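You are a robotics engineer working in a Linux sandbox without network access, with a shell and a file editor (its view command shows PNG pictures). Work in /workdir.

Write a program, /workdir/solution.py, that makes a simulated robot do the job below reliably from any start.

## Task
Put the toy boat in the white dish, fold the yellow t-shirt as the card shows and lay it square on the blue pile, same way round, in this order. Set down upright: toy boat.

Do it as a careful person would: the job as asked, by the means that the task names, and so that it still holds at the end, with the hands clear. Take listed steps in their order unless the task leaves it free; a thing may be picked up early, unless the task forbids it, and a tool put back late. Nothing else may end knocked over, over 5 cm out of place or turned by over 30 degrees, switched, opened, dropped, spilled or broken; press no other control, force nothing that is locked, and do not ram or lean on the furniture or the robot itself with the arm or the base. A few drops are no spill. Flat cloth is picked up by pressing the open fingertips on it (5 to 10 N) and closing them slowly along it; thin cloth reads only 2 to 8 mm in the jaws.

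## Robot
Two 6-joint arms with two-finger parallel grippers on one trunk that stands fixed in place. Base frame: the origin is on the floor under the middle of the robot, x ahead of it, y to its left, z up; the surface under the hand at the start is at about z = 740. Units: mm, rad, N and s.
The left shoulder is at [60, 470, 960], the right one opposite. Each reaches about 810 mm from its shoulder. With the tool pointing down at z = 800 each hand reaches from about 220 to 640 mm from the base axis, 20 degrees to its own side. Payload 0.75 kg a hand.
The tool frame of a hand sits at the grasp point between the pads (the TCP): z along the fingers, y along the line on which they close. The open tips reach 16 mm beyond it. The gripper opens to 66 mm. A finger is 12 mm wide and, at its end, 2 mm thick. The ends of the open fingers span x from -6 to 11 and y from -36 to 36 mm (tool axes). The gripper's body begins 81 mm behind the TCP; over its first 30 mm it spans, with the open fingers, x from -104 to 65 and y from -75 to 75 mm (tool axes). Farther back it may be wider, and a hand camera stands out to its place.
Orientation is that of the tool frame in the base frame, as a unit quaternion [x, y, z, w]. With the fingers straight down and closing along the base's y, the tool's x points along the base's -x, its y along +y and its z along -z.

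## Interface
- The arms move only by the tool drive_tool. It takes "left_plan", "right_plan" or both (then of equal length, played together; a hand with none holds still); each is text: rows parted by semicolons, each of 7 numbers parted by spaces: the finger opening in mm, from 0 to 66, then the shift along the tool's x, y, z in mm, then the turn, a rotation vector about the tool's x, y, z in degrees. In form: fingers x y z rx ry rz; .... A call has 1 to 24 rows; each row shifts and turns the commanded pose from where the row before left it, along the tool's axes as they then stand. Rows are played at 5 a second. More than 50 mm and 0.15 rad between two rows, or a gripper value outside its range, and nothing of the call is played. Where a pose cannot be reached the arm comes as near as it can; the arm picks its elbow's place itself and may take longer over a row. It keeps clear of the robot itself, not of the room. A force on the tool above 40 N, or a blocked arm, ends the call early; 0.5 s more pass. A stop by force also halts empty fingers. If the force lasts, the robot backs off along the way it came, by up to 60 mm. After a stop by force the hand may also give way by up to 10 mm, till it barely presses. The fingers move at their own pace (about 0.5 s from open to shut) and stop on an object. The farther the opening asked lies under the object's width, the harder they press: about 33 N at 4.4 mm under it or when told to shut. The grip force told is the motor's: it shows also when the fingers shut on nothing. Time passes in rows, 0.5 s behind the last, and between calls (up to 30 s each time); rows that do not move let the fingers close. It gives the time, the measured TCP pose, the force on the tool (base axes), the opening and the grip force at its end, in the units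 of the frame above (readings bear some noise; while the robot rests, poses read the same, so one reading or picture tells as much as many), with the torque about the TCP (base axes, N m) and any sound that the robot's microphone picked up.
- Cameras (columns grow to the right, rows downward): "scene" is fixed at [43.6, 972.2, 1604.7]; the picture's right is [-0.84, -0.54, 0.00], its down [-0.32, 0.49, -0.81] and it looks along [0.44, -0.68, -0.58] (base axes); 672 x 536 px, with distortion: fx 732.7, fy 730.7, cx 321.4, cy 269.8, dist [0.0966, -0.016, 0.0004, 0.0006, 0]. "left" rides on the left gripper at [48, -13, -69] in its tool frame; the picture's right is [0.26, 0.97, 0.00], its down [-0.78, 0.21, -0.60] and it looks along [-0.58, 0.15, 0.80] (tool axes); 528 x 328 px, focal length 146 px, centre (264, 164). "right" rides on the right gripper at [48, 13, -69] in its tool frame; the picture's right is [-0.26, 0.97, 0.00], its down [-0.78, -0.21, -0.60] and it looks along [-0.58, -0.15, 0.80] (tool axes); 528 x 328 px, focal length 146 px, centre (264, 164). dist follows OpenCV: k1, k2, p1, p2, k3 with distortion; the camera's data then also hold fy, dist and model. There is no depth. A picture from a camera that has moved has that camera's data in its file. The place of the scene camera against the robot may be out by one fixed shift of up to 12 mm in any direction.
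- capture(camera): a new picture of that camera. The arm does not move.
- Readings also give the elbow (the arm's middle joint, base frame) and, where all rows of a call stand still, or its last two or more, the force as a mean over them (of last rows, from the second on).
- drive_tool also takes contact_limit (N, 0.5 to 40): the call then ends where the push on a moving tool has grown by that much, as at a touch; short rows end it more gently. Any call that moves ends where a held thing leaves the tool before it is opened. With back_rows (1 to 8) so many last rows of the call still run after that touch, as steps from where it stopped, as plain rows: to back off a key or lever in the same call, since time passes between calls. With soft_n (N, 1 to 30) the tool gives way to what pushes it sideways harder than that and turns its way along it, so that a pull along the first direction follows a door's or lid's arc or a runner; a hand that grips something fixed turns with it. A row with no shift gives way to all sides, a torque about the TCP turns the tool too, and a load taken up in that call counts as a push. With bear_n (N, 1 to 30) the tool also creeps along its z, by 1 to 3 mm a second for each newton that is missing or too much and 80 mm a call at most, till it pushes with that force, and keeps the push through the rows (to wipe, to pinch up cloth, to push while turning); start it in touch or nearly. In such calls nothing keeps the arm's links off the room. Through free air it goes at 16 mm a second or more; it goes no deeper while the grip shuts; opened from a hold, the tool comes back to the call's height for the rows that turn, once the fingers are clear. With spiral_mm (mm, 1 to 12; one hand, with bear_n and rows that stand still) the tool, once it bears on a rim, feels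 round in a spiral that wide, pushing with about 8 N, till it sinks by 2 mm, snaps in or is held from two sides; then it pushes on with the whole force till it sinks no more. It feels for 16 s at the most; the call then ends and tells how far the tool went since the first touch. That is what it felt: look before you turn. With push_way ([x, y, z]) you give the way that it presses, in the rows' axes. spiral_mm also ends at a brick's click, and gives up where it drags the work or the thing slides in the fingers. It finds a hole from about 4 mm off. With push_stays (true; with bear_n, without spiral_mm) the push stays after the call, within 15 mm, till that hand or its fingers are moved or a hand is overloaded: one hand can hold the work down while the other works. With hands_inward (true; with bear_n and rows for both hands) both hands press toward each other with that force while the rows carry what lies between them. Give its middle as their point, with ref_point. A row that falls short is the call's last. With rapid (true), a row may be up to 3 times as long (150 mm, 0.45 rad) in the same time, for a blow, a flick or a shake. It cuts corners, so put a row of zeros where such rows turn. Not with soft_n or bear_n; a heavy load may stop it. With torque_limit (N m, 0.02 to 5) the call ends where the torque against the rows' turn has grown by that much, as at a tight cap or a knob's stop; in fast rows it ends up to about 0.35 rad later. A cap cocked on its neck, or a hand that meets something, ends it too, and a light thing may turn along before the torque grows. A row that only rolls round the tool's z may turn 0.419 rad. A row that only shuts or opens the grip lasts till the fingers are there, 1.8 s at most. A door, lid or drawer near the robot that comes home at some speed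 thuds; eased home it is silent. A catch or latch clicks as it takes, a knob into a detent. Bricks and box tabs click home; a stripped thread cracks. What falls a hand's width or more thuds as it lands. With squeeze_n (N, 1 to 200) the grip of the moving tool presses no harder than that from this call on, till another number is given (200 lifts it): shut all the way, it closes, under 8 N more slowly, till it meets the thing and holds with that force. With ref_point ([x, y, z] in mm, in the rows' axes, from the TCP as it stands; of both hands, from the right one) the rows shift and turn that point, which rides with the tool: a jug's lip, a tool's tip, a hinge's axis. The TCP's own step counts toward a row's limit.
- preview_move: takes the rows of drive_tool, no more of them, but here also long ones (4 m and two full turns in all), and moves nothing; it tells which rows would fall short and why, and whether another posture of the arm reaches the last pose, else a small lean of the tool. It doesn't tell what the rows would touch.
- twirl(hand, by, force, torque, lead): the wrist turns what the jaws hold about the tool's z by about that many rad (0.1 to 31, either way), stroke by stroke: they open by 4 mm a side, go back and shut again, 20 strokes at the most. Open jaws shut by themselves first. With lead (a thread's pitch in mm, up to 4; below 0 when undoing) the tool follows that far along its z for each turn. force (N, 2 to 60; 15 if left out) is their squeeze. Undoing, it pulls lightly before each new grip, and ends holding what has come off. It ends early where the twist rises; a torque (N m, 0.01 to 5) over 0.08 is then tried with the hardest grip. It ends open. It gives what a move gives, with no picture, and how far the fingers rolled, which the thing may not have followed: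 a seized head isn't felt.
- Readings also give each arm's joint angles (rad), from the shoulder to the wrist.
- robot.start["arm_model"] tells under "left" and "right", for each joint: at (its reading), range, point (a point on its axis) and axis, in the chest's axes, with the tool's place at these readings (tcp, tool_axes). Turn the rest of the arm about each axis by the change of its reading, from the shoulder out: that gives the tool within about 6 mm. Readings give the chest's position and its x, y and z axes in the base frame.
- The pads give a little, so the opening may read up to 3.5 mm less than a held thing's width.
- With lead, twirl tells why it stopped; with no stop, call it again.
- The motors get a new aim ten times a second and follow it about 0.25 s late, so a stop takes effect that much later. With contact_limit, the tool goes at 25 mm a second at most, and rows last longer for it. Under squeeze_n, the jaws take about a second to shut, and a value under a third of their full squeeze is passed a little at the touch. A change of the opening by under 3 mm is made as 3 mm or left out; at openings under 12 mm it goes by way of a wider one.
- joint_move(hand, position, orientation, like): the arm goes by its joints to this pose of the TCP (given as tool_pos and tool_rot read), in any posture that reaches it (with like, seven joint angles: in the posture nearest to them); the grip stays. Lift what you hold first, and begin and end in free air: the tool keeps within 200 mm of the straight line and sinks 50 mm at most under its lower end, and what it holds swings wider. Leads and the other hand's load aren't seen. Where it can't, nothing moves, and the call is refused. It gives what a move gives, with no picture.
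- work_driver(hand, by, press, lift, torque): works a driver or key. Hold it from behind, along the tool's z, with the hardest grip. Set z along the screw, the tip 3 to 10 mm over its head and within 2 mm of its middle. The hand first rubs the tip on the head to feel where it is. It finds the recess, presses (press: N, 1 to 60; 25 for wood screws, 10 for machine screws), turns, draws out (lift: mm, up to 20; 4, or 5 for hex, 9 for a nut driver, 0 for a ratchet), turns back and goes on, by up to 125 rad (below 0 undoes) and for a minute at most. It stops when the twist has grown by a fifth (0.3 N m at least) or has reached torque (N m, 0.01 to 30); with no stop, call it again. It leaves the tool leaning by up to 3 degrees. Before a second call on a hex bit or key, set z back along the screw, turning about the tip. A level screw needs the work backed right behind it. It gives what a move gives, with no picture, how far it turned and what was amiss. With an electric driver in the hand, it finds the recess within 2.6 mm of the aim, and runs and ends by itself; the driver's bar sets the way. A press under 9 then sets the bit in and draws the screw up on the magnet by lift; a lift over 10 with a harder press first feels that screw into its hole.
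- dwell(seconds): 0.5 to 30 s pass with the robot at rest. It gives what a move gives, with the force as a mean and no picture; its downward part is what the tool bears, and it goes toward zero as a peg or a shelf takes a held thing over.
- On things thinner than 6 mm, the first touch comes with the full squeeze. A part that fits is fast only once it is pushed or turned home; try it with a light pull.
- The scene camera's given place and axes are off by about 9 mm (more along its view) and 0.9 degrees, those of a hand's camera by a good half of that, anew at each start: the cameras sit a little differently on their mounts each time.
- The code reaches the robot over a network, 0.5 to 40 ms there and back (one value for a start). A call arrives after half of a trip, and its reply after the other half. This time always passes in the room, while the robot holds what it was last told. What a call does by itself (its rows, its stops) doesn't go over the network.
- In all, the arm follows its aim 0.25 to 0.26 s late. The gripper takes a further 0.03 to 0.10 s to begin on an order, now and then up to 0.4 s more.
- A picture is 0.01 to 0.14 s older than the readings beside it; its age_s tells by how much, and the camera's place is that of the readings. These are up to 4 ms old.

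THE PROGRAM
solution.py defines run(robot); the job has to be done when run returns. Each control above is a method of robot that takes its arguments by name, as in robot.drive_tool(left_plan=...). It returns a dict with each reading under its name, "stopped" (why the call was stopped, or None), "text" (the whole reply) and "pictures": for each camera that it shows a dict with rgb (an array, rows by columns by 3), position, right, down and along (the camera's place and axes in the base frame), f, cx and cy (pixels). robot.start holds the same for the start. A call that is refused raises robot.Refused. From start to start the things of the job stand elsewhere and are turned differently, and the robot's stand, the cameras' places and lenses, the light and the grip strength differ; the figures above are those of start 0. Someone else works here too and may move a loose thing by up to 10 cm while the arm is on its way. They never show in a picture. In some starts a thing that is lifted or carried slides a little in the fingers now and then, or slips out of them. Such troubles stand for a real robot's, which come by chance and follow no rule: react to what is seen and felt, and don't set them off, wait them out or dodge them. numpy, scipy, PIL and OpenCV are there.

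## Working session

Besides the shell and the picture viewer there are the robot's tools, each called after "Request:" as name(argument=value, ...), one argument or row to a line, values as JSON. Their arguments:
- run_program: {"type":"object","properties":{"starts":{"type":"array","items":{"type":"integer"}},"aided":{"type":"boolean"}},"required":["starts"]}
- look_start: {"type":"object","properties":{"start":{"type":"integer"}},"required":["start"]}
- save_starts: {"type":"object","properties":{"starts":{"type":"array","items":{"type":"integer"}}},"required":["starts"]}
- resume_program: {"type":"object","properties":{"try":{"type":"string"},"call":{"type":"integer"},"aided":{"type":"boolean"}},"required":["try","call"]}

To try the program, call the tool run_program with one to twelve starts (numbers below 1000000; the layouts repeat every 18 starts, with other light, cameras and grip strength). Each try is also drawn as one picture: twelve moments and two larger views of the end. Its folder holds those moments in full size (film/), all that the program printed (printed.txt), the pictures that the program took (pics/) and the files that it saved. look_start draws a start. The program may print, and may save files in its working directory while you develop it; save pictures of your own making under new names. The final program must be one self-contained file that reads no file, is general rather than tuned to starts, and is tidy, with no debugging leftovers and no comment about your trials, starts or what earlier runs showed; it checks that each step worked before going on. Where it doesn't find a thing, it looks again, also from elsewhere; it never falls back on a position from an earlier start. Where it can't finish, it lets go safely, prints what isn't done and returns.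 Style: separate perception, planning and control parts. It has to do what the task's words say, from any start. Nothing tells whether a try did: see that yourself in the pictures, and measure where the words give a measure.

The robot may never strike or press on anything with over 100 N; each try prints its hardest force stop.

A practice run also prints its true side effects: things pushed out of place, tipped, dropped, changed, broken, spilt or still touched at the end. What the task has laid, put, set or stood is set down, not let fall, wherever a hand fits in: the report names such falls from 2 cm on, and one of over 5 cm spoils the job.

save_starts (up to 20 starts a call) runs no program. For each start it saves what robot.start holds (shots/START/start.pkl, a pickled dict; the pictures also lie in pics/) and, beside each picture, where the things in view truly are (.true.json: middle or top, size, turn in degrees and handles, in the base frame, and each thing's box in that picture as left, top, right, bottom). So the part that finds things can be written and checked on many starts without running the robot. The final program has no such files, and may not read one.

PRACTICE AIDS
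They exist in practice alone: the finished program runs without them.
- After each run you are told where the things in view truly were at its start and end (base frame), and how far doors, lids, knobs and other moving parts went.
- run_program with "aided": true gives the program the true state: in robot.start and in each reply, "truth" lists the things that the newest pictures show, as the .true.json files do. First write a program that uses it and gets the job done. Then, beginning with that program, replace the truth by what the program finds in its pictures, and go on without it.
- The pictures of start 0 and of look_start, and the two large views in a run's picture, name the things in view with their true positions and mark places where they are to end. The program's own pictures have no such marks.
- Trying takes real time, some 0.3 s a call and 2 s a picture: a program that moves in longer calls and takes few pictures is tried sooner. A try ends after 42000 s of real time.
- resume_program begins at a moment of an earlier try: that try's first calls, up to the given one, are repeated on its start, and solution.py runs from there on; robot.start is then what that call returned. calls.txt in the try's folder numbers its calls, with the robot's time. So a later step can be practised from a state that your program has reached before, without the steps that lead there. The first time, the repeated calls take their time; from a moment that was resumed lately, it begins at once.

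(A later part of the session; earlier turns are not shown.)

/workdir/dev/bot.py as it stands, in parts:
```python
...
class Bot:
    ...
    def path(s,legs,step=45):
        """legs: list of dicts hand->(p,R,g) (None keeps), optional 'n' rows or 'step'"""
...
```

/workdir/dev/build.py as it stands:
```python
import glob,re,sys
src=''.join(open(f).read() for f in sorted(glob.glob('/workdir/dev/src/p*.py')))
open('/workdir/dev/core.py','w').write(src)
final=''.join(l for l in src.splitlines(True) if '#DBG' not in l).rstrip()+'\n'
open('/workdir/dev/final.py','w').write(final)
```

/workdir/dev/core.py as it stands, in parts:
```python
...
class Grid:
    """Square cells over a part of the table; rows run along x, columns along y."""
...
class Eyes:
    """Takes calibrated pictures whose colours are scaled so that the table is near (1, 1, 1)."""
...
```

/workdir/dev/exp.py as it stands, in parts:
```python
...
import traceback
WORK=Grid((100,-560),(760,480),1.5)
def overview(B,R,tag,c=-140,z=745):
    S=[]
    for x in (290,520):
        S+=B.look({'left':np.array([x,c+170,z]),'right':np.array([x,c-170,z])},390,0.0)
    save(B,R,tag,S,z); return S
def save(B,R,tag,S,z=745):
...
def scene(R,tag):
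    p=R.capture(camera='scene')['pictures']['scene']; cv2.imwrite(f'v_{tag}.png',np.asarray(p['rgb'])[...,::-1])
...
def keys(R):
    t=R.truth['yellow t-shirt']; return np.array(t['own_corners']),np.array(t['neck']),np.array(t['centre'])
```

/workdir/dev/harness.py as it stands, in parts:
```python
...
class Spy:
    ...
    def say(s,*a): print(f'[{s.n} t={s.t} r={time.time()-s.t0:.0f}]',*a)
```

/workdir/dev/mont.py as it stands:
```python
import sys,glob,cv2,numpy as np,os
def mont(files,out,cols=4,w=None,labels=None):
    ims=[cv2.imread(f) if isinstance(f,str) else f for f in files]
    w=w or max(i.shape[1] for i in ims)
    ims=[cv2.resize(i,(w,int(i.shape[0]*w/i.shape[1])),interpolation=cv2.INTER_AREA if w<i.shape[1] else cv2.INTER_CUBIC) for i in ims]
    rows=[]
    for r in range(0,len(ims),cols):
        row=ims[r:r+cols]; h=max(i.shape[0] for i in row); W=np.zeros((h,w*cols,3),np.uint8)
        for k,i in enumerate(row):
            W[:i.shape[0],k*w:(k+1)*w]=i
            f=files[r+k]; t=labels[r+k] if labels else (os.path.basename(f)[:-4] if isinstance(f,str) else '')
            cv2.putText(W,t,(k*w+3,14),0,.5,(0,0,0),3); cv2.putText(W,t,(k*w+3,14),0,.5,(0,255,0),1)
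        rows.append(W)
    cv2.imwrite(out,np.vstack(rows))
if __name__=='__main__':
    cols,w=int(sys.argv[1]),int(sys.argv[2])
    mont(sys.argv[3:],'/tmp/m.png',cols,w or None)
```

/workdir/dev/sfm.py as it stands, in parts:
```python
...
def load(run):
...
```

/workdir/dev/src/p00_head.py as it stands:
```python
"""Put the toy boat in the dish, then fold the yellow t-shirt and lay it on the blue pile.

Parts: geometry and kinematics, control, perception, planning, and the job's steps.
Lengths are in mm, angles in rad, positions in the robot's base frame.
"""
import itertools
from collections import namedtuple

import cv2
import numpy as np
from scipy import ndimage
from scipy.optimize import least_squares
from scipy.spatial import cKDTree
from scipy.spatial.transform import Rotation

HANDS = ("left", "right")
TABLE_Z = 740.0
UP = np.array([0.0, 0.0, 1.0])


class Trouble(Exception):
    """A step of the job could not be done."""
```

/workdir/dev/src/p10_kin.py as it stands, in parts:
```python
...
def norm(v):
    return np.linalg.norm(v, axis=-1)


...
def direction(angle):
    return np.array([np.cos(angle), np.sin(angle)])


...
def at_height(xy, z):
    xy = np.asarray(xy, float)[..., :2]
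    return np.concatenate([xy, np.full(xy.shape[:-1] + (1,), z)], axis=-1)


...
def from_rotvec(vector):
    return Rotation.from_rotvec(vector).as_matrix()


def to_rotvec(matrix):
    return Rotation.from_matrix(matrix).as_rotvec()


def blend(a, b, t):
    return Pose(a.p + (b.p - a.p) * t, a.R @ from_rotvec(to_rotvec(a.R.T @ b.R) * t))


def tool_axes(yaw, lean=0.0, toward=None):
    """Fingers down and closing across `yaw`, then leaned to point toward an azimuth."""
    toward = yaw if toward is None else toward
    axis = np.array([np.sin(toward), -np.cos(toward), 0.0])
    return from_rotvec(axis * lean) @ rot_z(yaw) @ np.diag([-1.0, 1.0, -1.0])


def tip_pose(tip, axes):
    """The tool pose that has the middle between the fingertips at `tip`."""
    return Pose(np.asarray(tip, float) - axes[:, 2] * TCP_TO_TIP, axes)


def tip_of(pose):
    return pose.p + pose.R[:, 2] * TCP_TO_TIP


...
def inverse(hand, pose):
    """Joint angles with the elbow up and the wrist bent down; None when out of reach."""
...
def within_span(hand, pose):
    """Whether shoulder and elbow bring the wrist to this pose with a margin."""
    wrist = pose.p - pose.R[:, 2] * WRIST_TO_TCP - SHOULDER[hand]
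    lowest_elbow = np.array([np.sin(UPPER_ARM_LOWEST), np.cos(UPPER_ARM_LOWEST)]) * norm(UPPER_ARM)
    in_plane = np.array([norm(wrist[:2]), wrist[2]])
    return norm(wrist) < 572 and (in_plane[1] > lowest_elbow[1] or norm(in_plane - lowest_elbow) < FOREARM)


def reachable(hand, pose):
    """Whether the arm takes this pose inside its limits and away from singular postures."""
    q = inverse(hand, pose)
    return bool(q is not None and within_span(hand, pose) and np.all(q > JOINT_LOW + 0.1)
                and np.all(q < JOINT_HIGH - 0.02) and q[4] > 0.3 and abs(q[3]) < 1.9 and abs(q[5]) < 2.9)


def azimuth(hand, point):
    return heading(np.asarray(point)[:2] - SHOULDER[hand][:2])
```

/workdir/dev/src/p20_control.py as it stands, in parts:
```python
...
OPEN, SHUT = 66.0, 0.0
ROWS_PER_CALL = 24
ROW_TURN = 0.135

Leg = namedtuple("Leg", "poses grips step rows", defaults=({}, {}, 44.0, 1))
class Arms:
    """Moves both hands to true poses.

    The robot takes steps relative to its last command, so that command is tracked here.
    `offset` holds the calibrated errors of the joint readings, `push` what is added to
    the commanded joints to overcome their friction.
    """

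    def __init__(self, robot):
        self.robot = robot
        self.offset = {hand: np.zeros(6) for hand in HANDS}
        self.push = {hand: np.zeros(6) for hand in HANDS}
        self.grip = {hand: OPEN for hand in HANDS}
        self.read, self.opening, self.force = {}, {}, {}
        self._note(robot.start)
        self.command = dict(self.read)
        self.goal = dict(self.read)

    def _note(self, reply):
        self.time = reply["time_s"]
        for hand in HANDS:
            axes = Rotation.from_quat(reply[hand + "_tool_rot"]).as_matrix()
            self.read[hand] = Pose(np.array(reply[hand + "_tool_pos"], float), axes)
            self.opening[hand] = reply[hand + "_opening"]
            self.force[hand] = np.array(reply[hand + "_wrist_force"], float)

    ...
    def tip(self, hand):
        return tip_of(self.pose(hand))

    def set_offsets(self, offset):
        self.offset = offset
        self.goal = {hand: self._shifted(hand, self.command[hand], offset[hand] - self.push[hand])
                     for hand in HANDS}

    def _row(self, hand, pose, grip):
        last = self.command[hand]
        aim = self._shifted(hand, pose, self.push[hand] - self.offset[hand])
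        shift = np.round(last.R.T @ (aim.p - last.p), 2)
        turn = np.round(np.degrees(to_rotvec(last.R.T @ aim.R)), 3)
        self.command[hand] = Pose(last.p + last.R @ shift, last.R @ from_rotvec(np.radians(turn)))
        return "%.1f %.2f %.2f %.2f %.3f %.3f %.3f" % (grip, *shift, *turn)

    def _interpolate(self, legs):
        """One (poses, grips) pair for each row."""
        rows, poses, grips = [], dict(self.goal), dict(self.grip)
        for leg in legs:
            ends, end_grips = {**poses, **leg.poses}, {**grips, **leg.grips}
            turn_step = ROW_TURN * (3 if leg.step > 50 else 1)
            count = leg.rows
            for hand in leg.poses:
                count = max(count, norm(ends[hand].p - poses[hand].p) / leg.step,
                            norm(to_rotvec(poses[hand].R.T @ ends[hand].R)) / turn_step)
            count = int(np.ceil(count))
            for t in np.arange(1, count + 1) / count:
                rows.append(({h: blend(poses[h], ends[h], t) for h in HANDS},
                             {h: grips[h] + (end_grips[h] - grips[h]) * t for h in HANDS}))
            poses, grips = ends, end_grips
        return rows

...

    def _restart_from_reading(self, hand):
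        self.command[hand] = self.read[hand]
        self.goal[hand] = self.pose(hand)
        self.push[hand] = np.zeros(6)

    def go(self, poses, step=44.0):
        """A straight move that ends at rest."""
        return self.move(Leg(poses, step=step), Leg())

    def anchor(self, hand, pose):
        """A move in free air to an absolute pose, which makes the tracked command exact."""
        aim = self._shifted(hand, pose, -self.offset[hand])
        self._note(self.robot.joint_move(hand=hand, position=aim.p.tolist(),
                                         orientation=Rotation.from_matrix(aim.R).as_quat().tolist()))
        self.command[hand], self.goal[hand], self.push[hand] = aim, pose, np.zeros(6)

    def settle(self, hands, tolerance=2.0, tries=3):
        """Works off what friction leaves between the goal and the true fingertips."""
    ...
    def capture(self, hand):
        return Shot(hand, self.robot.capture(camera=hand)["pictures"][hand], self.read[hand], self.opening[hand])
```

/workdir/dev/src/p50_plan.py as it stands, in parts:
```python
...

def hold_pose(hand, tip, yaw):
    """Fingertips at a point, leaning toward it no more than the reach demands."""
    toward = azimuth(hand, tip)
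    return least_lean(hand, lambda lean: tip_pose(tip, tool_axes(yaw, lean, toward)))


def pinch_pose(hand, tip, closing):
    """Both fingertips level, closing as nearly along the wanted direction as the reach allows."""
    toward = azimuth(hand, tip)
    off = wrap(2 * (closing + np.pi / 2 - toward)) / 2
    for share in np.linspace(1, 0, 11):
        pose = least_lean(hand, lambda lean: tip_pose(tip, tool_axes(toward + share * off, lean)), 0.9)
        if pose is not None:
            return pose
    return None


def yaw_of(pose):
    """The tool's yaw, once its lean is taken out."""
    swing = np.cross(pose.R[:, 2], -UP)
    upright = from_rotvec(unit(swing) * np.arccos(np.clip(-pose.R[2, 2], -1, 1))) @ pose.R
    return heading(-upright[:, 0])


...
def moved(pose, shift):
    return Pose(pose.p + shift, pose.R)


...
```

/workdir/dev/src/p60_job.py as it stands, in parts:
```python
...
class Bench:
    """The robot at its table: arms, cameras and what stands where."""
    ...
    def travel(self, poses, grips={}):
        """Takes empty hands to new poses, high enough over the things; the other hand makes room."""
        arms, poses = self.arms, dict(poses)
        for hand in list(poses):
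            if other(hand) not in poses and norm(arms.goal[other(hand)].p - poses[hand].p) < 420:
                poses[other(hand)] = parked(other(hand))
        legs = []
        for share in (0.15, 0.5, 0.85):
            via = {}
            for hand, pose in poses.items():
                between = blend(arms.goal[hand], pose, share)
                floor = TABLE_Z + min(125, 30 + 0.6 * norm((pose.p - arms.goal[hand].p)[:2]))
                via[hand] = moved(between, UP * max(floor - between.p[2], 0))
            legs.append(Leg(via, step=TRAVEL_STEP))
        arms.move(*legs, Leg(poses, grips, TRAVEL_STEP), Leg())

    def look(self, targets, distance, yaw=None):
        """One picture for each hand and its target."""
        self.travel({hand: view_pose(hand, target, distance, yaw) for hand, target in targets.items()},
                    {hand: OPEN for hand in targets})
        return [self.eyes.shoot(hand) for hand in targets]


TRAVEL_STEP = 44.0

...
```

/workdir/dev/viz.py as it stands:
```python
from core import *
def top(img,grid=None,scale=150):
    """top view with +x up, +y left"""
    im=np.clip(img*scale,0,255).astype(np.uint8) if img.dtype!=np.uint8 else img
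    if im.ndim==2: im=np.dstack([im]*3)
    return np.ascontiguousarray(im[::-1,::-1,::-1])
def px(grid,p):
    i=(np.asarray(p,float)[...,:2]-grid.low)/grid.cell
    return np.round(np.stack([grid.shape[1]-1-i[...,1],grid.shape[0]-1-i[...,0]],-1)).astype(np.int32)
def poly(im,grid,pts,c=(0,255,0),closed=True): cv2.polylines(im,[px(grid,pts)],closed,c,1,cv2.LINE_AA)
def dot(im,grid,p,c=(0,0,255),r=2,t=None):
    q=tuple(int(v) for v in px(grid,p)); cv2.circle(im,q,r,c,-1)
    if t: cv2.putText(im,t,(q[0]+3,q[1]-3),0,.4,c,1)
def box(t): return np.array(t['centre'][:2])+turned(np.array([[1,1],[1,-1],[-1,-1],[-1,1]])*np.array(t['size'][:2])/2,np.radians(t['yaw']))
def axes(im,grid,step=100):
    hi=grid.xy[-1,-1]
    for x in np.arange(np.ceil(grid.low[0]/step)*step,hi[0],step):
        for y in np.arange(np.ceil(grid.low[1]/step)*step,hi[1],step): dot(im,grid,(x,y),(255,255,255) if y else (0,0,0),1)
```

View /tmp/m.png

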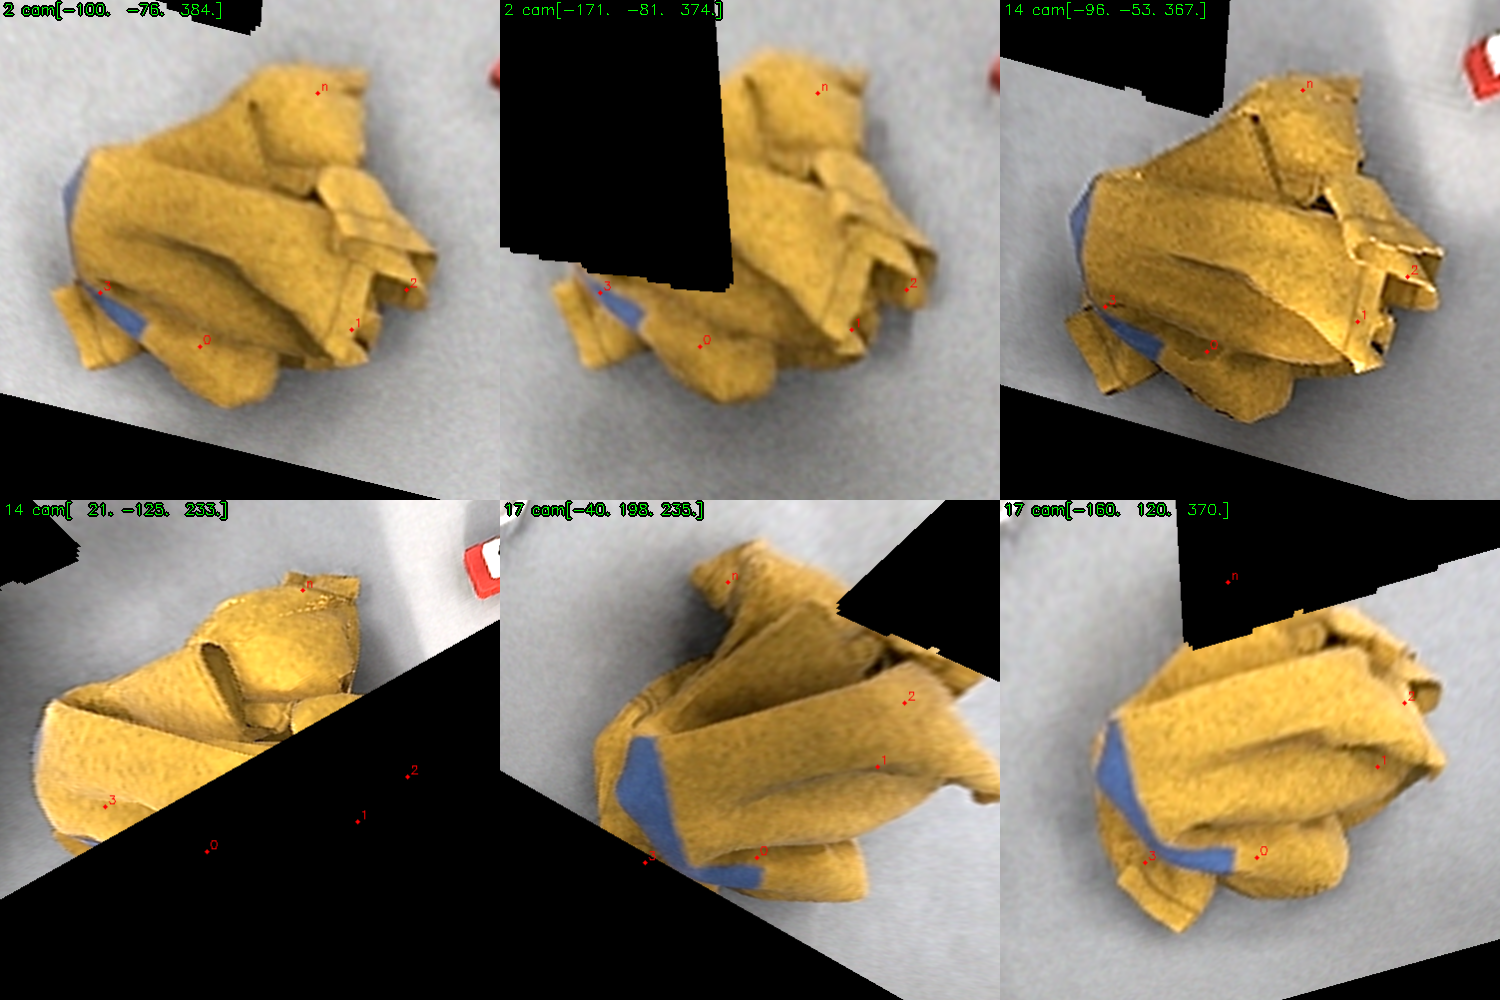

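```bash
cd /workdir/dev; python3 - <<'E'
s=open('src/p10_kin.py').read()
s=s.rstrip()+'''


def leaned(hand, pose, angle):
    """The pose turned about its fingertips, so that it points farther away from the shoulder."""
    out = direction(azimuth(hand, tip_of(pose)))
    return tip_pose(tip_of(pose), from_rotvec(np.array([out[1], -out[0], 0.0]) * angle) @ pose.R)


def made_reachable(hand, pose):
    """The pose with as little lean added or taken away as lets the arm reach it; None if none does."""
    if reachable(hand, pose):
        return pose
    straight_wrist = within_span(hand, pose) and inverse(hand, pose)[4] < 1.2
    for sign in (-1, 1) if straight_wrist else (1, -1):
        for angle in np.arange(0.02, 1.7, 0.02):
            if reachable(hand, leaned(hand, pose, sign * angle)):
                return leaned(hand, pose, sign * angle)
    return None


'''
open('src/p10_kin.py','w').write(s)

s=open('src/p20_control.py').read()
i=s.index('    def _interpolate'); j=s.index('    def _restart_from_reading')
s=s[:i]+'''    @staticmethod
    def _count_rows(starts, ends, step, turn):
        return int(np.ceil(max([max(norm(ends[h].p - starts[h].p) / step,
                                    norm(to_rotvec(starts[h].R.T @ ends[h].R)) / turn) for h in ends] + [1])))

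    @staticmethod
    def _in_reach(poses):
        fixed = {hand: made_reachable(hand, pose) for hand, pose in poses.items()}
        if any(pose is None for pose in fixed.values()):
            print('UNREACHABLE', {h: (tip_of(p), p.R[:, 2]) for h, p in poses.items() if fixed[h] is None})  #DBG
            raise OutOfReach("a move would leave the arms' reach")
        return fixed

    def _interpolate(self, legs, rapid):
        """One (poses, grips) pair for each row; every pose is one that the arm can reach."""
        rows, poses, grips = [], dict(self.goal), dict(self.grip)
        most_shift, most_turn = np.array([ROW_SHIFT, ROW_TURN]) * (3 if rapid else 1)
        for leg in legs:
            starts, ends, grips = dict(poses), self._in_reach(leg.poses), {**grips, **leg.grips}
            count = max(leg.rows, self._count_rows(starts, ends, leg.step, 0.9 * most_turn))
            for t in np.arange(1, count + 1) / count:
                stop = self._in_reach({hand: blend(starts[hand], ends[hand], t) for hand in ends})
                pieces = self._count_rows(poses, stop, most_shift, most_turn)
                rows += [({**poses, **{hand: blend(poses[hand], stop[hand], part) for hand in stop}}, grips)
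                         for part in np.arange(1, pieces + 1) / pieces]
                poses = rows[-1][0]
        return rows

    def move(self, *legs, **options):
        """Plays the legs one after the other; False if the robot stopped or fell short on the way."""
        hands = [h for h in HANDS if any(h in leg.poses or h in leg.grips for leg in legs)]
        if any(leg.step > ROW_SHIFT for leg in legs):
            options["rapid"] = True
        rows = self._interpolate(legs, "rapid" in options)
        for first in range(0, len(rows), ROWS_PER_CALL):
            part = rows[first:first + ROWS_PER_CALL]
            plans = {hand + "_plan": ";".join(self._row(hand, poses[hand], grips[hand]) for poses, grips in part)
                     for hand in hands}
            reply = self.robot.drive_tool(**plans, **options)
            self._note(reply)
            self.goal, self.grip = part[-1]
            if reply["stopped"] or "out of reach" in reply["text"]:
                print('TEXT', reply["text"][:700])  #DBG
                for hand in hands:
                    self._restart_from_reading(hand)
                return False
        return True

'''+s[j:]
s=s.replace("ROW_TURN = 0.135","ROW_SHIFT, ROW_TURN = 46.0, 0.135")
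s=s.replace('''        self.command[hand] = self.read[hand]
        self.goal[hand] = self.pose(hand)
''','''        self.adrift.add(hand)
        self.command[hand] = self.read[hand]
        self.goal[hand] = self.pose(hand)
''').replace('''        self.read, self.opening, self.force = {}, {}, {}
''','''        self.read, self.opening, self.force = {}, {}, {}
        self.adrift = set(HANDS)
''').replace('''        self.command[hand], self.goal[hand], self.push[hand] = aim, pose, np.zeros(6)
''','''        self.command[hand], self.goal[hand], self.push[hand] = aim, pose, np.zeros(6)
        self.adrift.discard(hand)
''').replace('''    the commanded joints to overcome their friction.
''','''    the commanded joints to overcome their friction. After a stop a hand is `adrift`: its
    command is known only roughly until it is anchored again.
''')
open('src/p20_control.py','w').write(s)

s=open('src/p00_head.py').read()
s=s.replace('''    """A step of the job could not be done."""
''','''    """A step of the job could not be done."""


class OutOfReach(Trouble):
    """A planned move leads where an arm cannot go."""
''')
open('src/p00_head.py','w').write(s)

s=open('src/p50_plan.py').read()
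i=s.index('def hold_pose'); j=s.index('def pinch_pose')
s=s[:i]+s[j:]
open('src/p50_plan.py','w').write(s)

s=open('src/p60_job.py').read()
i=s.index('        legs = []\n        for share in (0.15'); j=s.index('    def look(')
s=s[:i]+'''        for hand in arms.adrift & set(poses):
            arms.move(Leg({hand: moved(arms.goal[hand], UP * max(TABLE_Z + 150 - arms.goal[hand].p[2], 0))}))
            arms.anchor(hand, arms.goal[hand])
        legs = []
        for share in (0.15, 0.85):
            via = {}
            for hand, pose in poses.items():
                between = blend(arms.goal[hand], pose, share)
                floor = TABLE_Z + min(125, 30 + 0.6 * norm((pose.p - arms.goal[hand].p)[:2]))
                via[hand] = moved(between, UP * max(floor - between.p[2], 0))
            legs.append(Leg(via, grips if share > 0.5 else {}, TRAVEL_STEP))
        arms.move(*legs, Leg(poses, step=40), Leg())

'''+s[j:]
s=s.replace("TRAVEL_STEP = 44.0","TRAVEL_STEP = 75.0")
open('src/p60_job.py','w').write(s)
E
cat > src/p70_cloth.py <<'E'
# ======================================================================================
# The job: handling cloth
# ======================================================================================

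class ClothHands:
    """Pinches, carries and lets go of cloth with one hand or both."""

    def __init__(self, bench):
        self.bench, self.arms = bench, bench.arms
        self.yaw = {}

    def pinch(self, grasps, opening=40.0, z=TABLE_Z, press=5.0, hover=36.0):
        """Presses the open fingertips on {hand: (point, closing direction)} and shuts them."""
        arms = self.arms
        poses = {hand: pinch_pose(hand, at_height(point, z), closing) for hand, (point, closing) in grasps.items()}
        self.bench.travel({h: moved(pose, UP * hover) for h, pose in poses.items()}, {h: opening for h in poses})
        arms.move(Leg({h: moved(pose, UP * hover / 2) for h, pose in poses.items()}, step=20))
        arms.settle(list(poses), tries=2)
        arms.move(Leg({h: moved(pose, -UP * press) for h, pose in poses.items()}, step=12), Leg(), Leg())
        print('  pressed', *[(h, arms.tip(h) - tip_of(poses[h]), arms.force[h]) for h in poses])  #DBG
        arms.move(Leg(grips={h: SHUT for h in poses}), squeeze_n=30)
        print('  shut', *[(h, arms.opening[h], arms.tip(h) - tip_of(poses[h])) for h in poses])  #DBG
        self.yaw.update({hand: yaw_of(pose) for hand, pose in poses.items()})
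        return all(arms.opening[h] > 1.0 for h in poses)

    def tips(self):
        return {hand: tip_of(self.arms.goal[hand]) for hand in self.yaw}

    def leg(self, tips, step=30.0, yaws={}):
        """Takes the fingertips straight to {hand: point}."""
        self.yaw.update(yaws)
        return Leg({hand: tip_pose(tip, tool_axes(self.yaw[hand])) for hand, tip in tips.items()}, step=step)

    def release(self, hands=None, opening=30.0, away={}):
        arms, hands = self.arms, hands or list(self.yaw)
        arms.move(Leg(grips={h: opening for h in hands}), Leg(),
                  Leg({h: moved(arms.goal[h], away.get(h, 0) + UP * 6) for h in hands}, step=15),
                  Leg({h: moved(arms.goal[h], away.get(h, 0) + UP * 60) for h in hands}, step=27))
        for hand in hands:
            del self.yaw[hand]


E
python3 build.py; python3 - <<'E'
s=open('/workdir/dev/exp.py').read()
s=s.replace('''    for x in (290,520):
        S+=B.look({'left':np.array([x,c+170,z]),'right':np.array([x,c-170,z])},390,0.0)
''','''    for x in (250,490):
        S+=B.look({'left':np.array([x,c+150,z]),'right':np.array([x,c-150,z])},400,0.0)
''').replace("WORK=Grid((100,-560),(760,480),1.5)","WORK=Grid((120,-460),(720,480),1.25)")
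s+='''
def resumed(robot,src):
    R=Spy(robot); R.start=R.dwell(seconds=0.5); B=Bench(R)
    E,free,tint,B.room=pickle.load(open(f'/workdir/runs/{src}/bench.pkl','rb')); pickle.dump((E,free,tint,B.room),open('bench.pkl','wb'))
    B.arms.set_offsets({h:E[h][:6] for h in HANDS}); ey=Eyes.__new__(Eyes); ey.arms,ey.errors,ey.free,ey.tint=B.arms,E,free,tint; B.eyes=ey
    R.capture(camera='left'); R.capture(camera='right')
    return R,B,ClothHands(B)
def two(x,y,s,z): return {'left':np.array([x,y+s/2,z],float),'right':np.array([x,y-s/2,z],float)}
def arc(C,ends,height,step=22,n=6,zend=752):
    t=C.tips(); L=[]
    for a in np.linspace(0,np.pi,n+1)[1:]:
        L.append(C.leg({h:at_height(t[h][:2]+(ends[h][:2]-t[h][:2])*(1-np.cos(a))/2,745+(zend-745)*min(1,2*a/np.pi)+(height[h] if isinstance(height,dict) else height)*np.sin(a)) for h in ends},step))
    return L
'''
open('/workdir/dev/exp.py','w').write(s)
E
cat > ../solution.py <<'E'
import sys; sys.path.insert(0,'/workdir/dev')
from exp import *
def run(robot):
    R,B,C=resumed(robot,'006_start6'); A=B.arms
    try:
        K,neck,mid=keys(R)
        C.pinch({'left':(K[0,:2]+[-5,-8],np.radians(45)),'right':(K[1,:2]+[-5,8],np.radians(-45))})
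        t=C.tips(); s=norm(t['left']-t['right']); R.say('s',s)
        A.move(C.leg(two(440,-130,s,800),25),C.leg(two(330,-120,s+5,1100),36,{'left':-0.5,'right':0.5}),C.leg(two(230,-120,s+10,1215),36),C.leg(two(175,-120,s+10,1200),20))
        R.say('hang',norm(A.tip('left')-A.tip('right')),A.opening,A.force); scene(R,'hang')
        A.move(C.leg(two(175,-120,s+5,1175),20),C.leg(two(565,-120,s+5,775),34),C.leg(two(605,-120,s+5,750),20))
        R.say('laid',A.tip('left'),A.tip('right'))
        C.release(away={'left':np.array([5,15,0]),'right':np.array([5,-15,0])})
        overview(B,R,'lay',-120)
    except Exception: traceback.print_exc(file=sys.stdout)
E
tail -5 ../runs/006_start6/calls.txt | cut -c1-200
```

```text
75 106.0 s capture
76 106.0 s capture
77 108.0 s drive_tool
78 108.0 s capture
79 108.1 s capture
```

Request:
resume_program(
  try="006_start6",
  call=79,
  aided=true,
)

```text
start 6: the program ran to its end; ended at 142 s after 27 calls; force stops 0; side effects: none; picture: runs/007_start6/film.png
truly, at the start (base frame, mm): toy boat middle [507.0, -210.0, 757.0], turned 146.0 degrees; white dish top [580.0, 152.0, 745.0], turned -73.0 degrees; yellow t-shirt middle [397.0, -60.0, 768.0], its own corners (two of the hem, then the upper outer ends) [[341.0, -26.0, 742.0], [346.0, -118.0, 742.0], [369.0, -152.0, 741.0], [376.0, 31.0, 741.0]], the middle of its top edge [489.0, -105.0, 742.0], 20% lying open; folded blue t-shirt middle [350.0, 206.0, 771.0], turned -94.0 degrees; folded blue t-shirt middle [348.0, 194.0, 750.0], turned -96.0 degrees
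truly, at the end (base frame, mm): toy boat middle [582.0, 150.0, 762.0], turned 150.0 degrees; white dish top [580.0, 152.0, 745.0], turned -73.0 degrees; yellow t-shirt middle [396.0, -132.0, 744.0], its own corners (two of the hem, then the upper outer ends) [[606.0, 34.0, 744.0], [620.0, -276.0, 750.0], [310.0, -363.0, 741.0], [289.0, 71.0, 741.0]], the middle of its top edge [201.0, -143.0, 747.0], 94% lying open; folded blue t-shirt middle [350.0, 206.0, 771.0], turned -94.0 degrees; folded blue t-shirt middle [348.0, 194.0, 750.0], turned -96.0 degrees; white dish middle [580.0, 152.0, 751.0], turned -73.0 degrees
```

```bash
cd /workdir; cat > dev/o.sh <<'E'
#!/bin/bash
for d in "$@"; do echo "== $d"; sed 's/array//g; s/np.float64//g; s/[()]//g; s/  */ /g' /workdir/runs/$d/out.txt | cut -c1-${W:-230} | grep -v "${X:-^boat\|^grip\|^down}"; done
E
chmod +x dev/o.sh; dev/o.sh 007_start6; python3 dev/mont.py 2 750 runs/007_start6/m_lay.png runs/007_start6/v_hang.png; tail -3 runs/007_start6/calls.txt
```

```text
== 007_start6
 pressed 'left', [ 2.9, -4.8, 4.3], [0.1, 1.1, 2.1] 'right', [2. , 1.3, 0.9], [-8.8, -4. , 10.6]
 shut 'left', 3.2, [ 1.5, -6.4, 3.1] 'right', 2.2, [3. , 3.9, 0.7]
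[13 t=123.2 r=93] s 292.2071183253413
TEXT time_s: 127.1
left_tool_pos: [226.8, 41.8, 1220.6]
left_tool_rot: [0.248, 0.936, -0.19, 0.161]
left_wrist_force: [0.7, -1.7, -4.0]
left_wrist_torque: [-0.02, -0.02, -0.13]
left_opening: 3.2
left_grasp_force: 5.8
left_joint angles: [1.218, 0.145, 0.0, 0.911, -0.044, 1.585, 0.689]
left_elbow: [95.0, 374.0, 1247.9]
right_tool_pos: [225.9, -276.9, 1225.2]
right_tool_rot: [-0.273, 0.962, -0.008, -0.03]
right_wrist_force: [0.1, 0.2, -5.8]
right_wrist_torque: [0.1, -0.13, 0.09]
right_opening: 2.2
right_grasp_force: 26.0
right_joint angles: [0.845, -0.157, 0.0, 1.168, 0.024, 2.189, 0.305]
right_elbow: [67.9, -461.0, 1266.0]
right hand out of reach, approached as far as the arm can: row 17 row 17: j
[14 t=127.1 r=130] hang 295.84224943653595 {'left': 3.2, 'right': 2.2} {'left': [ 0.7, -1.7, -4. ], 'right': [ 0.1, 0.2, -5.8]}
[16 t=132.5 r=187] laid [599.1 18.6 761. ] [ 606.6 -264.1 757.2]
[27 t=141.9 r=214] lay {'centre': [396.0, -132.0, 744.0], 'top_z': 769.0, 'own_corners': [[606.0, 34.0, 744.0], [620.0, -276.0, 750.0], [310.0, -363.0, 741.0], [289.0, 71.0, 741.0]], 'lies_open': 0.94, 'neck': [201.0, -143.0, 747.
104 141.9 s drive_tool
105 141.9 s capture
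106 142.0 s capture
```

View /tmp/m.png

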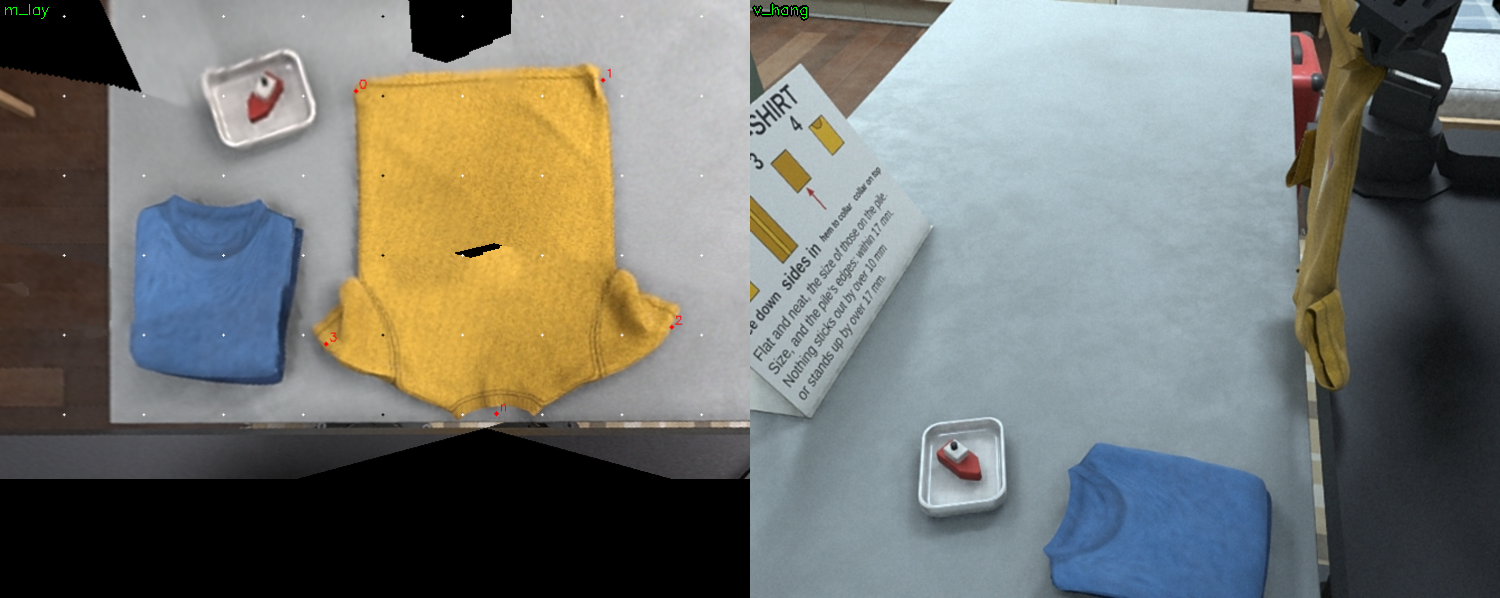

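```bash
cd /workdir; sed -i 's/np.all(q < JOINT_HIGH - 0.02) and q\[4\] > 0.3 and/np.all(q < JOINT_HIGH - 0.02) and 0.3 < q[4] < 2.07 and/' dev/src/p10_kin.py; sed -i "s/print('TEXT', reply\[\"text\"\]\[:700\])/print('TEXT', reply[\"text\"][650:1100])/" dev/src/p20_control.py; python3 dev/build.py
python3 - <<'E'
import json
for l in open('runs/007_start6/calls.log'):
    c=json.loads(l); r=c['r']
    if 'left_opening' in r and 9<c['n']<19: print(c['n'],c['name'],r['time_s'],[r[h+k] for h in ('left','right') for k in ('_opening','_grasp_force')],{k:v for k,v in c['kw'].items() if 'plan' not in k})
E
cat >> dev/exp.py <<'E'
def near(B,R,tag,p=(400,-150),hand='right'):
    S=B.look({hand:np.array([p[0]-110,p[1],745.])},400,0.0)+B.look({hand:np.array([p[0]+110,p[1],745.])},400,0.0); save(B,R,tag,S); return S
E
cat > solution.py <<'E'
import sys; sys.path.insert(0,'/workdir/dev')
from exp import *
def run(robot):
    R,B,C=resumed(robot,'006_start6'); A=B.arms; Y=np.pi/2; V=lambda *a: np.array(a,float)
    try:
        C.pinch({'right':(V(322,-355),Y)}); A.move(*arc(C,{'right':V(322,-93)},90,zend=756),Leg()); C.release(away={'right':V(0,12,0)})
        near(B,R,'a')
        C.pinch({'right':(V(612,-268),Y)}); A.move(*arc(C,{'right':V(610,-150)},45,zend=752),Leg()); C.release(away={'right':V(0,12,0)})
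        near(B,R,'b')
        C.pinch({'left':(V(305,68),Y),'right':(V(578,20),Y)}); A.move(*arc(C,{'left':V(308,-160),'right':V(580,-88)},{'left':85,'right':42},zend=756),Leg()); C.release(away={h:V(0,-12,0) for h in HANDS})
        overview(B,R,'c',-120)
    except Exception: traceback.print_exc(file=sys.stdout)
E
```

```text
10 drive_tool 115.6 [40.0, 0.1, 40.0, 0.0] {}
11 drive_tool 116.3 [40.0, 0.0, 40.0, 0.0] {}
12 drive_tool 117.6 [40.0, 0.1, 40.0, 0.6] {}
13 drive_tool 123.2 [3.2, 6.8, 2.2, 26.4] {'squeeze_n': 30}
14 drive_tool 127.1 [3.2, 5.8, 2.2, 26.0] {}
16 drive_tool 132.5 [3.0, 5.5, 2.2, 26.4] {}
17 drive_tool 134.5 [30.0, 0.0, 30.4, 0.1] {}
18 drive_tool 135.4 [30.0, 0.1, 30.4, 0.1] {}
```

Request:
resume_program(
  try="007_start6",
  call=106,
  aided=true,
)

```text
start 6: the program ran to its end; ended at 194 s after 43 calls; force stops 0; side effects: none; picture: runs/008_start6/film.png
truly, at the start (base frame, mm): toy boat middle [507.0, -210.0, 757.0], turned 146.0 degrees; white dish top [580.0, 152.0, 745.0], turned -73.0 degrees; yellow t-shirt middle [397.0, -60.0, 768.0], its own corners (two of the hem, then the upper outer ends) [[341.0, -26.0, 742.0], [346.0, -118.0, 742.0], [369.0, -152.0, 741.0], [376.0, 31.0, 741.0]], the middle of its top edge [489.0, -105.0, 742.0], 20% lying open; folded blue t-shirt middle [350.0, 206.0, 771.0], turned -94.0 degrees; folded blue t-shirt middle [348.0, 194.0, 750.0], turned -96.0 degrees
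truly, at the end (base frame, mm): toy boat middle [582.0, 150.0, 762.0], turned 150.0 degrees; white dish top [580.0, 152.0, 745.0], turned -73.0 degrees; yellow t-shirt middle [399.0, -132.0, 749.0], its own corners (two of the hem, then the upper outer ends) [[607.0, -77.0, 759.0], [627.0, -191.0, 746.0], [324.0, -99.0, 749.0], [303.0, -165.0, 759.0]], the middle of its top edge [205.0, -144.0, 743.0], 49% lying open; folded blue t-shirt middle [350.0, 206.0, 771.0], turned -94.0 degrees; folded blue t-shirt middle [348.0, 194.0, 750.0], turned -96.0 degrees; white dish middle [580.0, 152.0, 751.0], turned -73.0 degrees
```

```bash
cd /workdir; dev/o.sh 008_start6; python3 - <<'E'
import sys; sys.path.insert(0,'dev')
from mont import *
mont([cv2.imread(f'runs/008_start6/m_{k}.png')[40:, 270:700] for k in 'abc'],'/tmp/m.png',3,520,list('abc'))
E
tail -1 runs/008_start6/calls.txt
```

```text
== 008_start6
 pressed 'right', [1.8, 0.7, 0.7], [-4.2, -0.7, 27.5]
 shut 'right', 3.0, [3.4, 5.4, 1.1]
[17 t=160.9 r=149] a {'centre': [394.0, -107.0, 746.0], 'top_z': 775.0, 'own_corners': [[605.0, 30.0, 749.0], [619.0, -215.0, 746.0], [316.0, -101.0, 754.0], [289.0, 71.0, 741.0]], 'lies_open': 0.74, 'neck': [201.0, -147.0, 743.0]
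 pressed 'right', [4.1, 1.4, 6.8], [-11.2, -4.7, 2.7]
 shut 'right', 0.0, [4.2, 0.8, 5.7]
[29 t=176.6 r=182] b {'centre': [394.0, -107.0, 746.0], 'top_z': 775.0, 'own_corners': [[605.0, 30.0, 749.0], [619.0, -215.0, 746.0], [316.0, -101.0, 754.0], [289.0, 71.0, 741.0]], 'lies_open': 0.74, 'neck': [201.0, -147.0, 743.0]
 pressed 'left', [ 1.2, -3.2, 1.3], [-3.8, 8. , 9.4] 'right', [4.2, 2.3, 8.5], [-8.5, -9.4, 11.2]
 shut 'left', 2.8, [ 1.3, -5.4, 1.4] 'right', 3.4, [5.7, 2.2, 9. ]
[43 t=193.9 r=381] c {'centre': [399.0, -132.0, 749.0], 'top_z': 784.0, 'own_corners': [[607.0, -77.0, 759.0], [627.0, -191.0, 746.0], [324.0, -99.0, 749.0], [303.0, -165.0, 759.0]], 'lies_open': 0.49, 'neck': [205.0, -144.0, 743.
149 194.0 s capture
```

View /tmp/m.png

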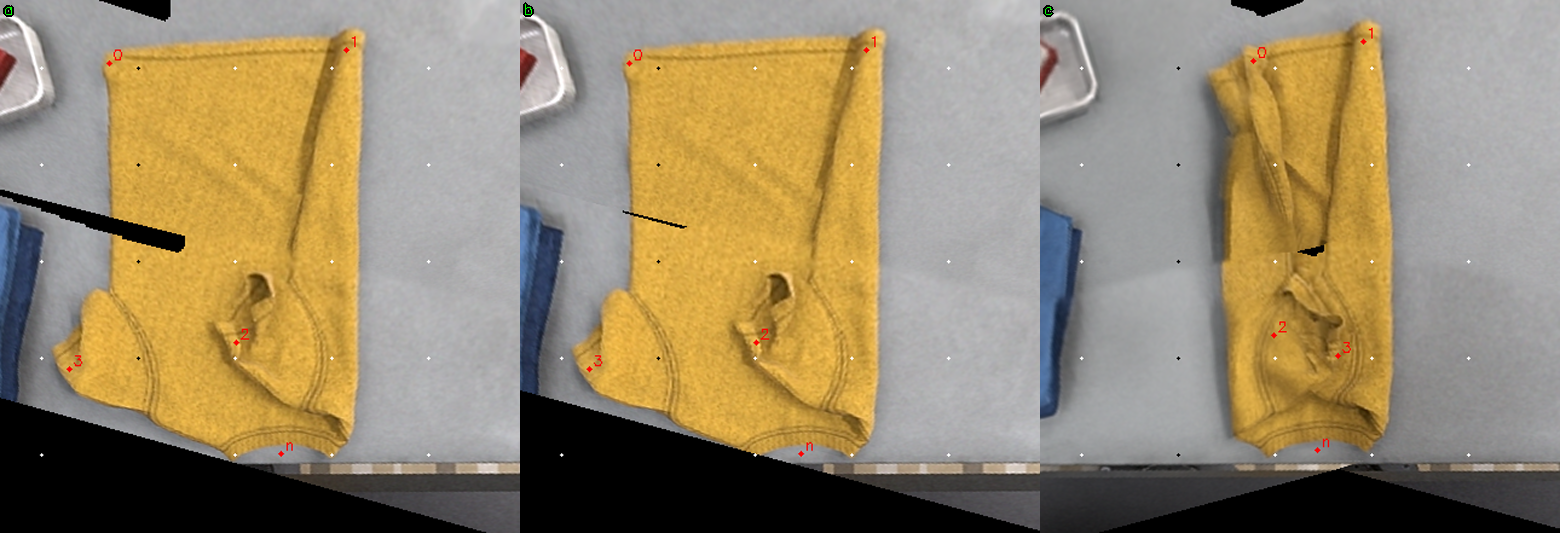

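```bash
cd /workdir; sed -i 's/arms.move(Leg(grips={h: SHUT for h in poses}), squeeze_n=30)/arms.move(Leg(grips={h: SHUT for h in poses}), squeeze_n=200)/' dev/src/p70_cloth.py; python3 dev/build.py
cat > solution.py <<'E'
import sys; sys.path.insert(0,'/workdir/dev')
from exp import *
def run(robot):
    R,B,C=resumed(robot,'006_start6'); A=B.arms; Y=np.pi/2; V=lambda *a: np.array(a,float)
    try:
        C.pinch({'right':(V(612,-266),Y)},opening=30); A.move(*arc(C,{'right':V(606,-150)},42,zend=750),Leg()); C.release(opening=24,away={'right':V(0,10,0)})
        near(B,R,'a'); K,n,m=keys(R)
        C.pinch({'right':(K[2,:2]+V(10,8),Y)},opening=30); A.move(*arc(C,{'right':V(316,-98)},90,zend=754),Leg()); C.release(opening=24,away={'right':V(0,12,0)})
        near(B,R,'b')
        C.pinch({'left':(V(305,68),Y)},opening=30); A.move(*arc(C,{'left':V(283,-158)},80,zend=758),Leg()); C.release(opening=24,away={'left':V(0,-12,0)})
        near(B,R,'c')
        C.pinch({'right':(V(612,-120),Y)},opening=30); A.move(*arc(C,{'right':V(222,-142)},150,n=8,step=28,zend=762),Leg()); scene(R,'d'); C.release(opening=24,away={'right':V(-12,0,0)})
        near(B,R,'d')
    except Exception: traceback.print_exc(file=sys.stdout)
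E
```

```text
(no output)
```

Request:
resume_program(
  try="007_start6",
  call=106,
  aided=true,
)

```text
start 6: the program ran to its end; ended at 219 s after 57 calls; force stops 0; side effects: none; picture: runs/009_start6/film.png
truly, at the start (base frame, mm): toy boat middle [507.0, -210.0, 757.0], turned 146.0 degrees; white dish top [580.0, 152.0, 745.0], turned -73.0 degrees; yellow t-shirt middle [397.0, -60.0, 768.0], its own corners (two of the hem, then the upper outer ends) [[341.0, -26.0, 742.0], [346.0, -118.0, 742.0], [369.0, -152.0, 741.0], [376.0, 31.0, 741.0]], the middle of its top edge [489.0, -105.0, 742.0], 20% lying open; folded blue t-shirt middle [350.0, 206.0, 771.0], turned -94.0 degrees; folded blue t-shirt middle [348.0, 194.0, 750.0], turned -96.0 degrees
truly, at the end (base frame, mm): toy boat middle [582.0, 150.0, 762.0], turned 150.0 degrees; white dish top [580.0, 152.0, 745.0], turned -73.0 degrees; yellow t-shirt middle [396.0, -133.0, 749.0], its own corners (two of the hem, then the upper outer ends) [[559.0, 11.0, 751.0], [613.0, -124.0, 749.0], [311.0, -109.0, 755.0], [276.0, -164.0, 770.0]], the middle of its top edge [205.0, -145.0, 742.0], 52% lying open; folded blue t-shirt middle [350.0, 206.0, 771.0], turned -94.0 degrees; folded blue t-shirt middle [348.0, 194.0, 750.0], turned -96.0 degrees; white dish middle [580.0, 152.0, 751.0], turned -73.0 degrees
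```

```bash
cd /workdir; W=150 dev/o.sh 009_start6; python3 - <<'E'
import sys; sys.path.insert(0,'dev')
from mont import *
mont([cv2.imread(f'runs/009_start6/m_{k}.png')[40:, 300:660] for k in 'abcd'],'/tmp/m.png',4,400,list('abcd'))
E
tail -1 runs/009_start6/calls.txt
```

```text
== 009_start6
 pressed 'right', [ 1.8, -1.5, 1.1], [-13.2, -4.7, 6.1]
 shut 'right', 2.2, [ 1.8, -0.4, 1.2]
[19 t=161.9 r=163] a {'centre': [402.0, -125.0, 745.0], 'top_z': 768.0, 'own_corners': [[615.0, 24.0, 748.0], [612.0, -163.0, 755.0], [345.0, -346.0, 
 pressed 'right', [2.3, 0.5, 0.9], [-6.2, -1.3, 23.2]
 shut 'right', 2.2, [4.1, 3.7, 0.9]
[30 t=177.3 r=320] b {'centre': [399.0, -108.0, 746.0], 'top_z': 780.0, 'own_corners': [[615.0, 24.0, 748.0], [608.0, -146.0, 758.0], [310.0, -107.0, 
 pressed 'left', [ 2.3, -4.6, 3.3], [-2.7, 5.6, 3.1]
 shut 'left', 3.8, [ 2. , -4.5, 2.8]
[42 t=199.6 r=532] c {'centre': [395.0, -136.0, 750.0], 'top_z': 785.0, 'own_corners': [[560.0, 6.0, 751.0], [607.0, -144.0, 758.0], [311.0, -109.0, 7
 pressed 'right', [3.9, 3.3, 6.9], [-12.9, -10.3, 9.2]
 shut 'right', 3.2, [5.5, 2.5, 6.9]
[49 t=212.6 r=620] STOPPED stopped in row 4 right hand: the held thing left the tool; the commanded pose is now the measured one
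TEXT about the tool's z of: [2.443, -3.491]
chest position: [0.2, 0.0, 960.0]
chest axes: [[1.0, 0.0, 0.0], [0.0, 1.0, 0.0], [0.0, 0.0, 1.0]]
stopped in row 4 right hand: the held thing left the tool; the commanded pose is now the measured one
[57 t=219.3 r=631] d {'centre': [396.0, -133.0, 749.0], 'top_z': 785.0, 'own_corners': [[559.0, 11.0, 751.0], [613.0, -124.0, 749.0], [311.0, -109.0, 
163 219.4 s capture
```

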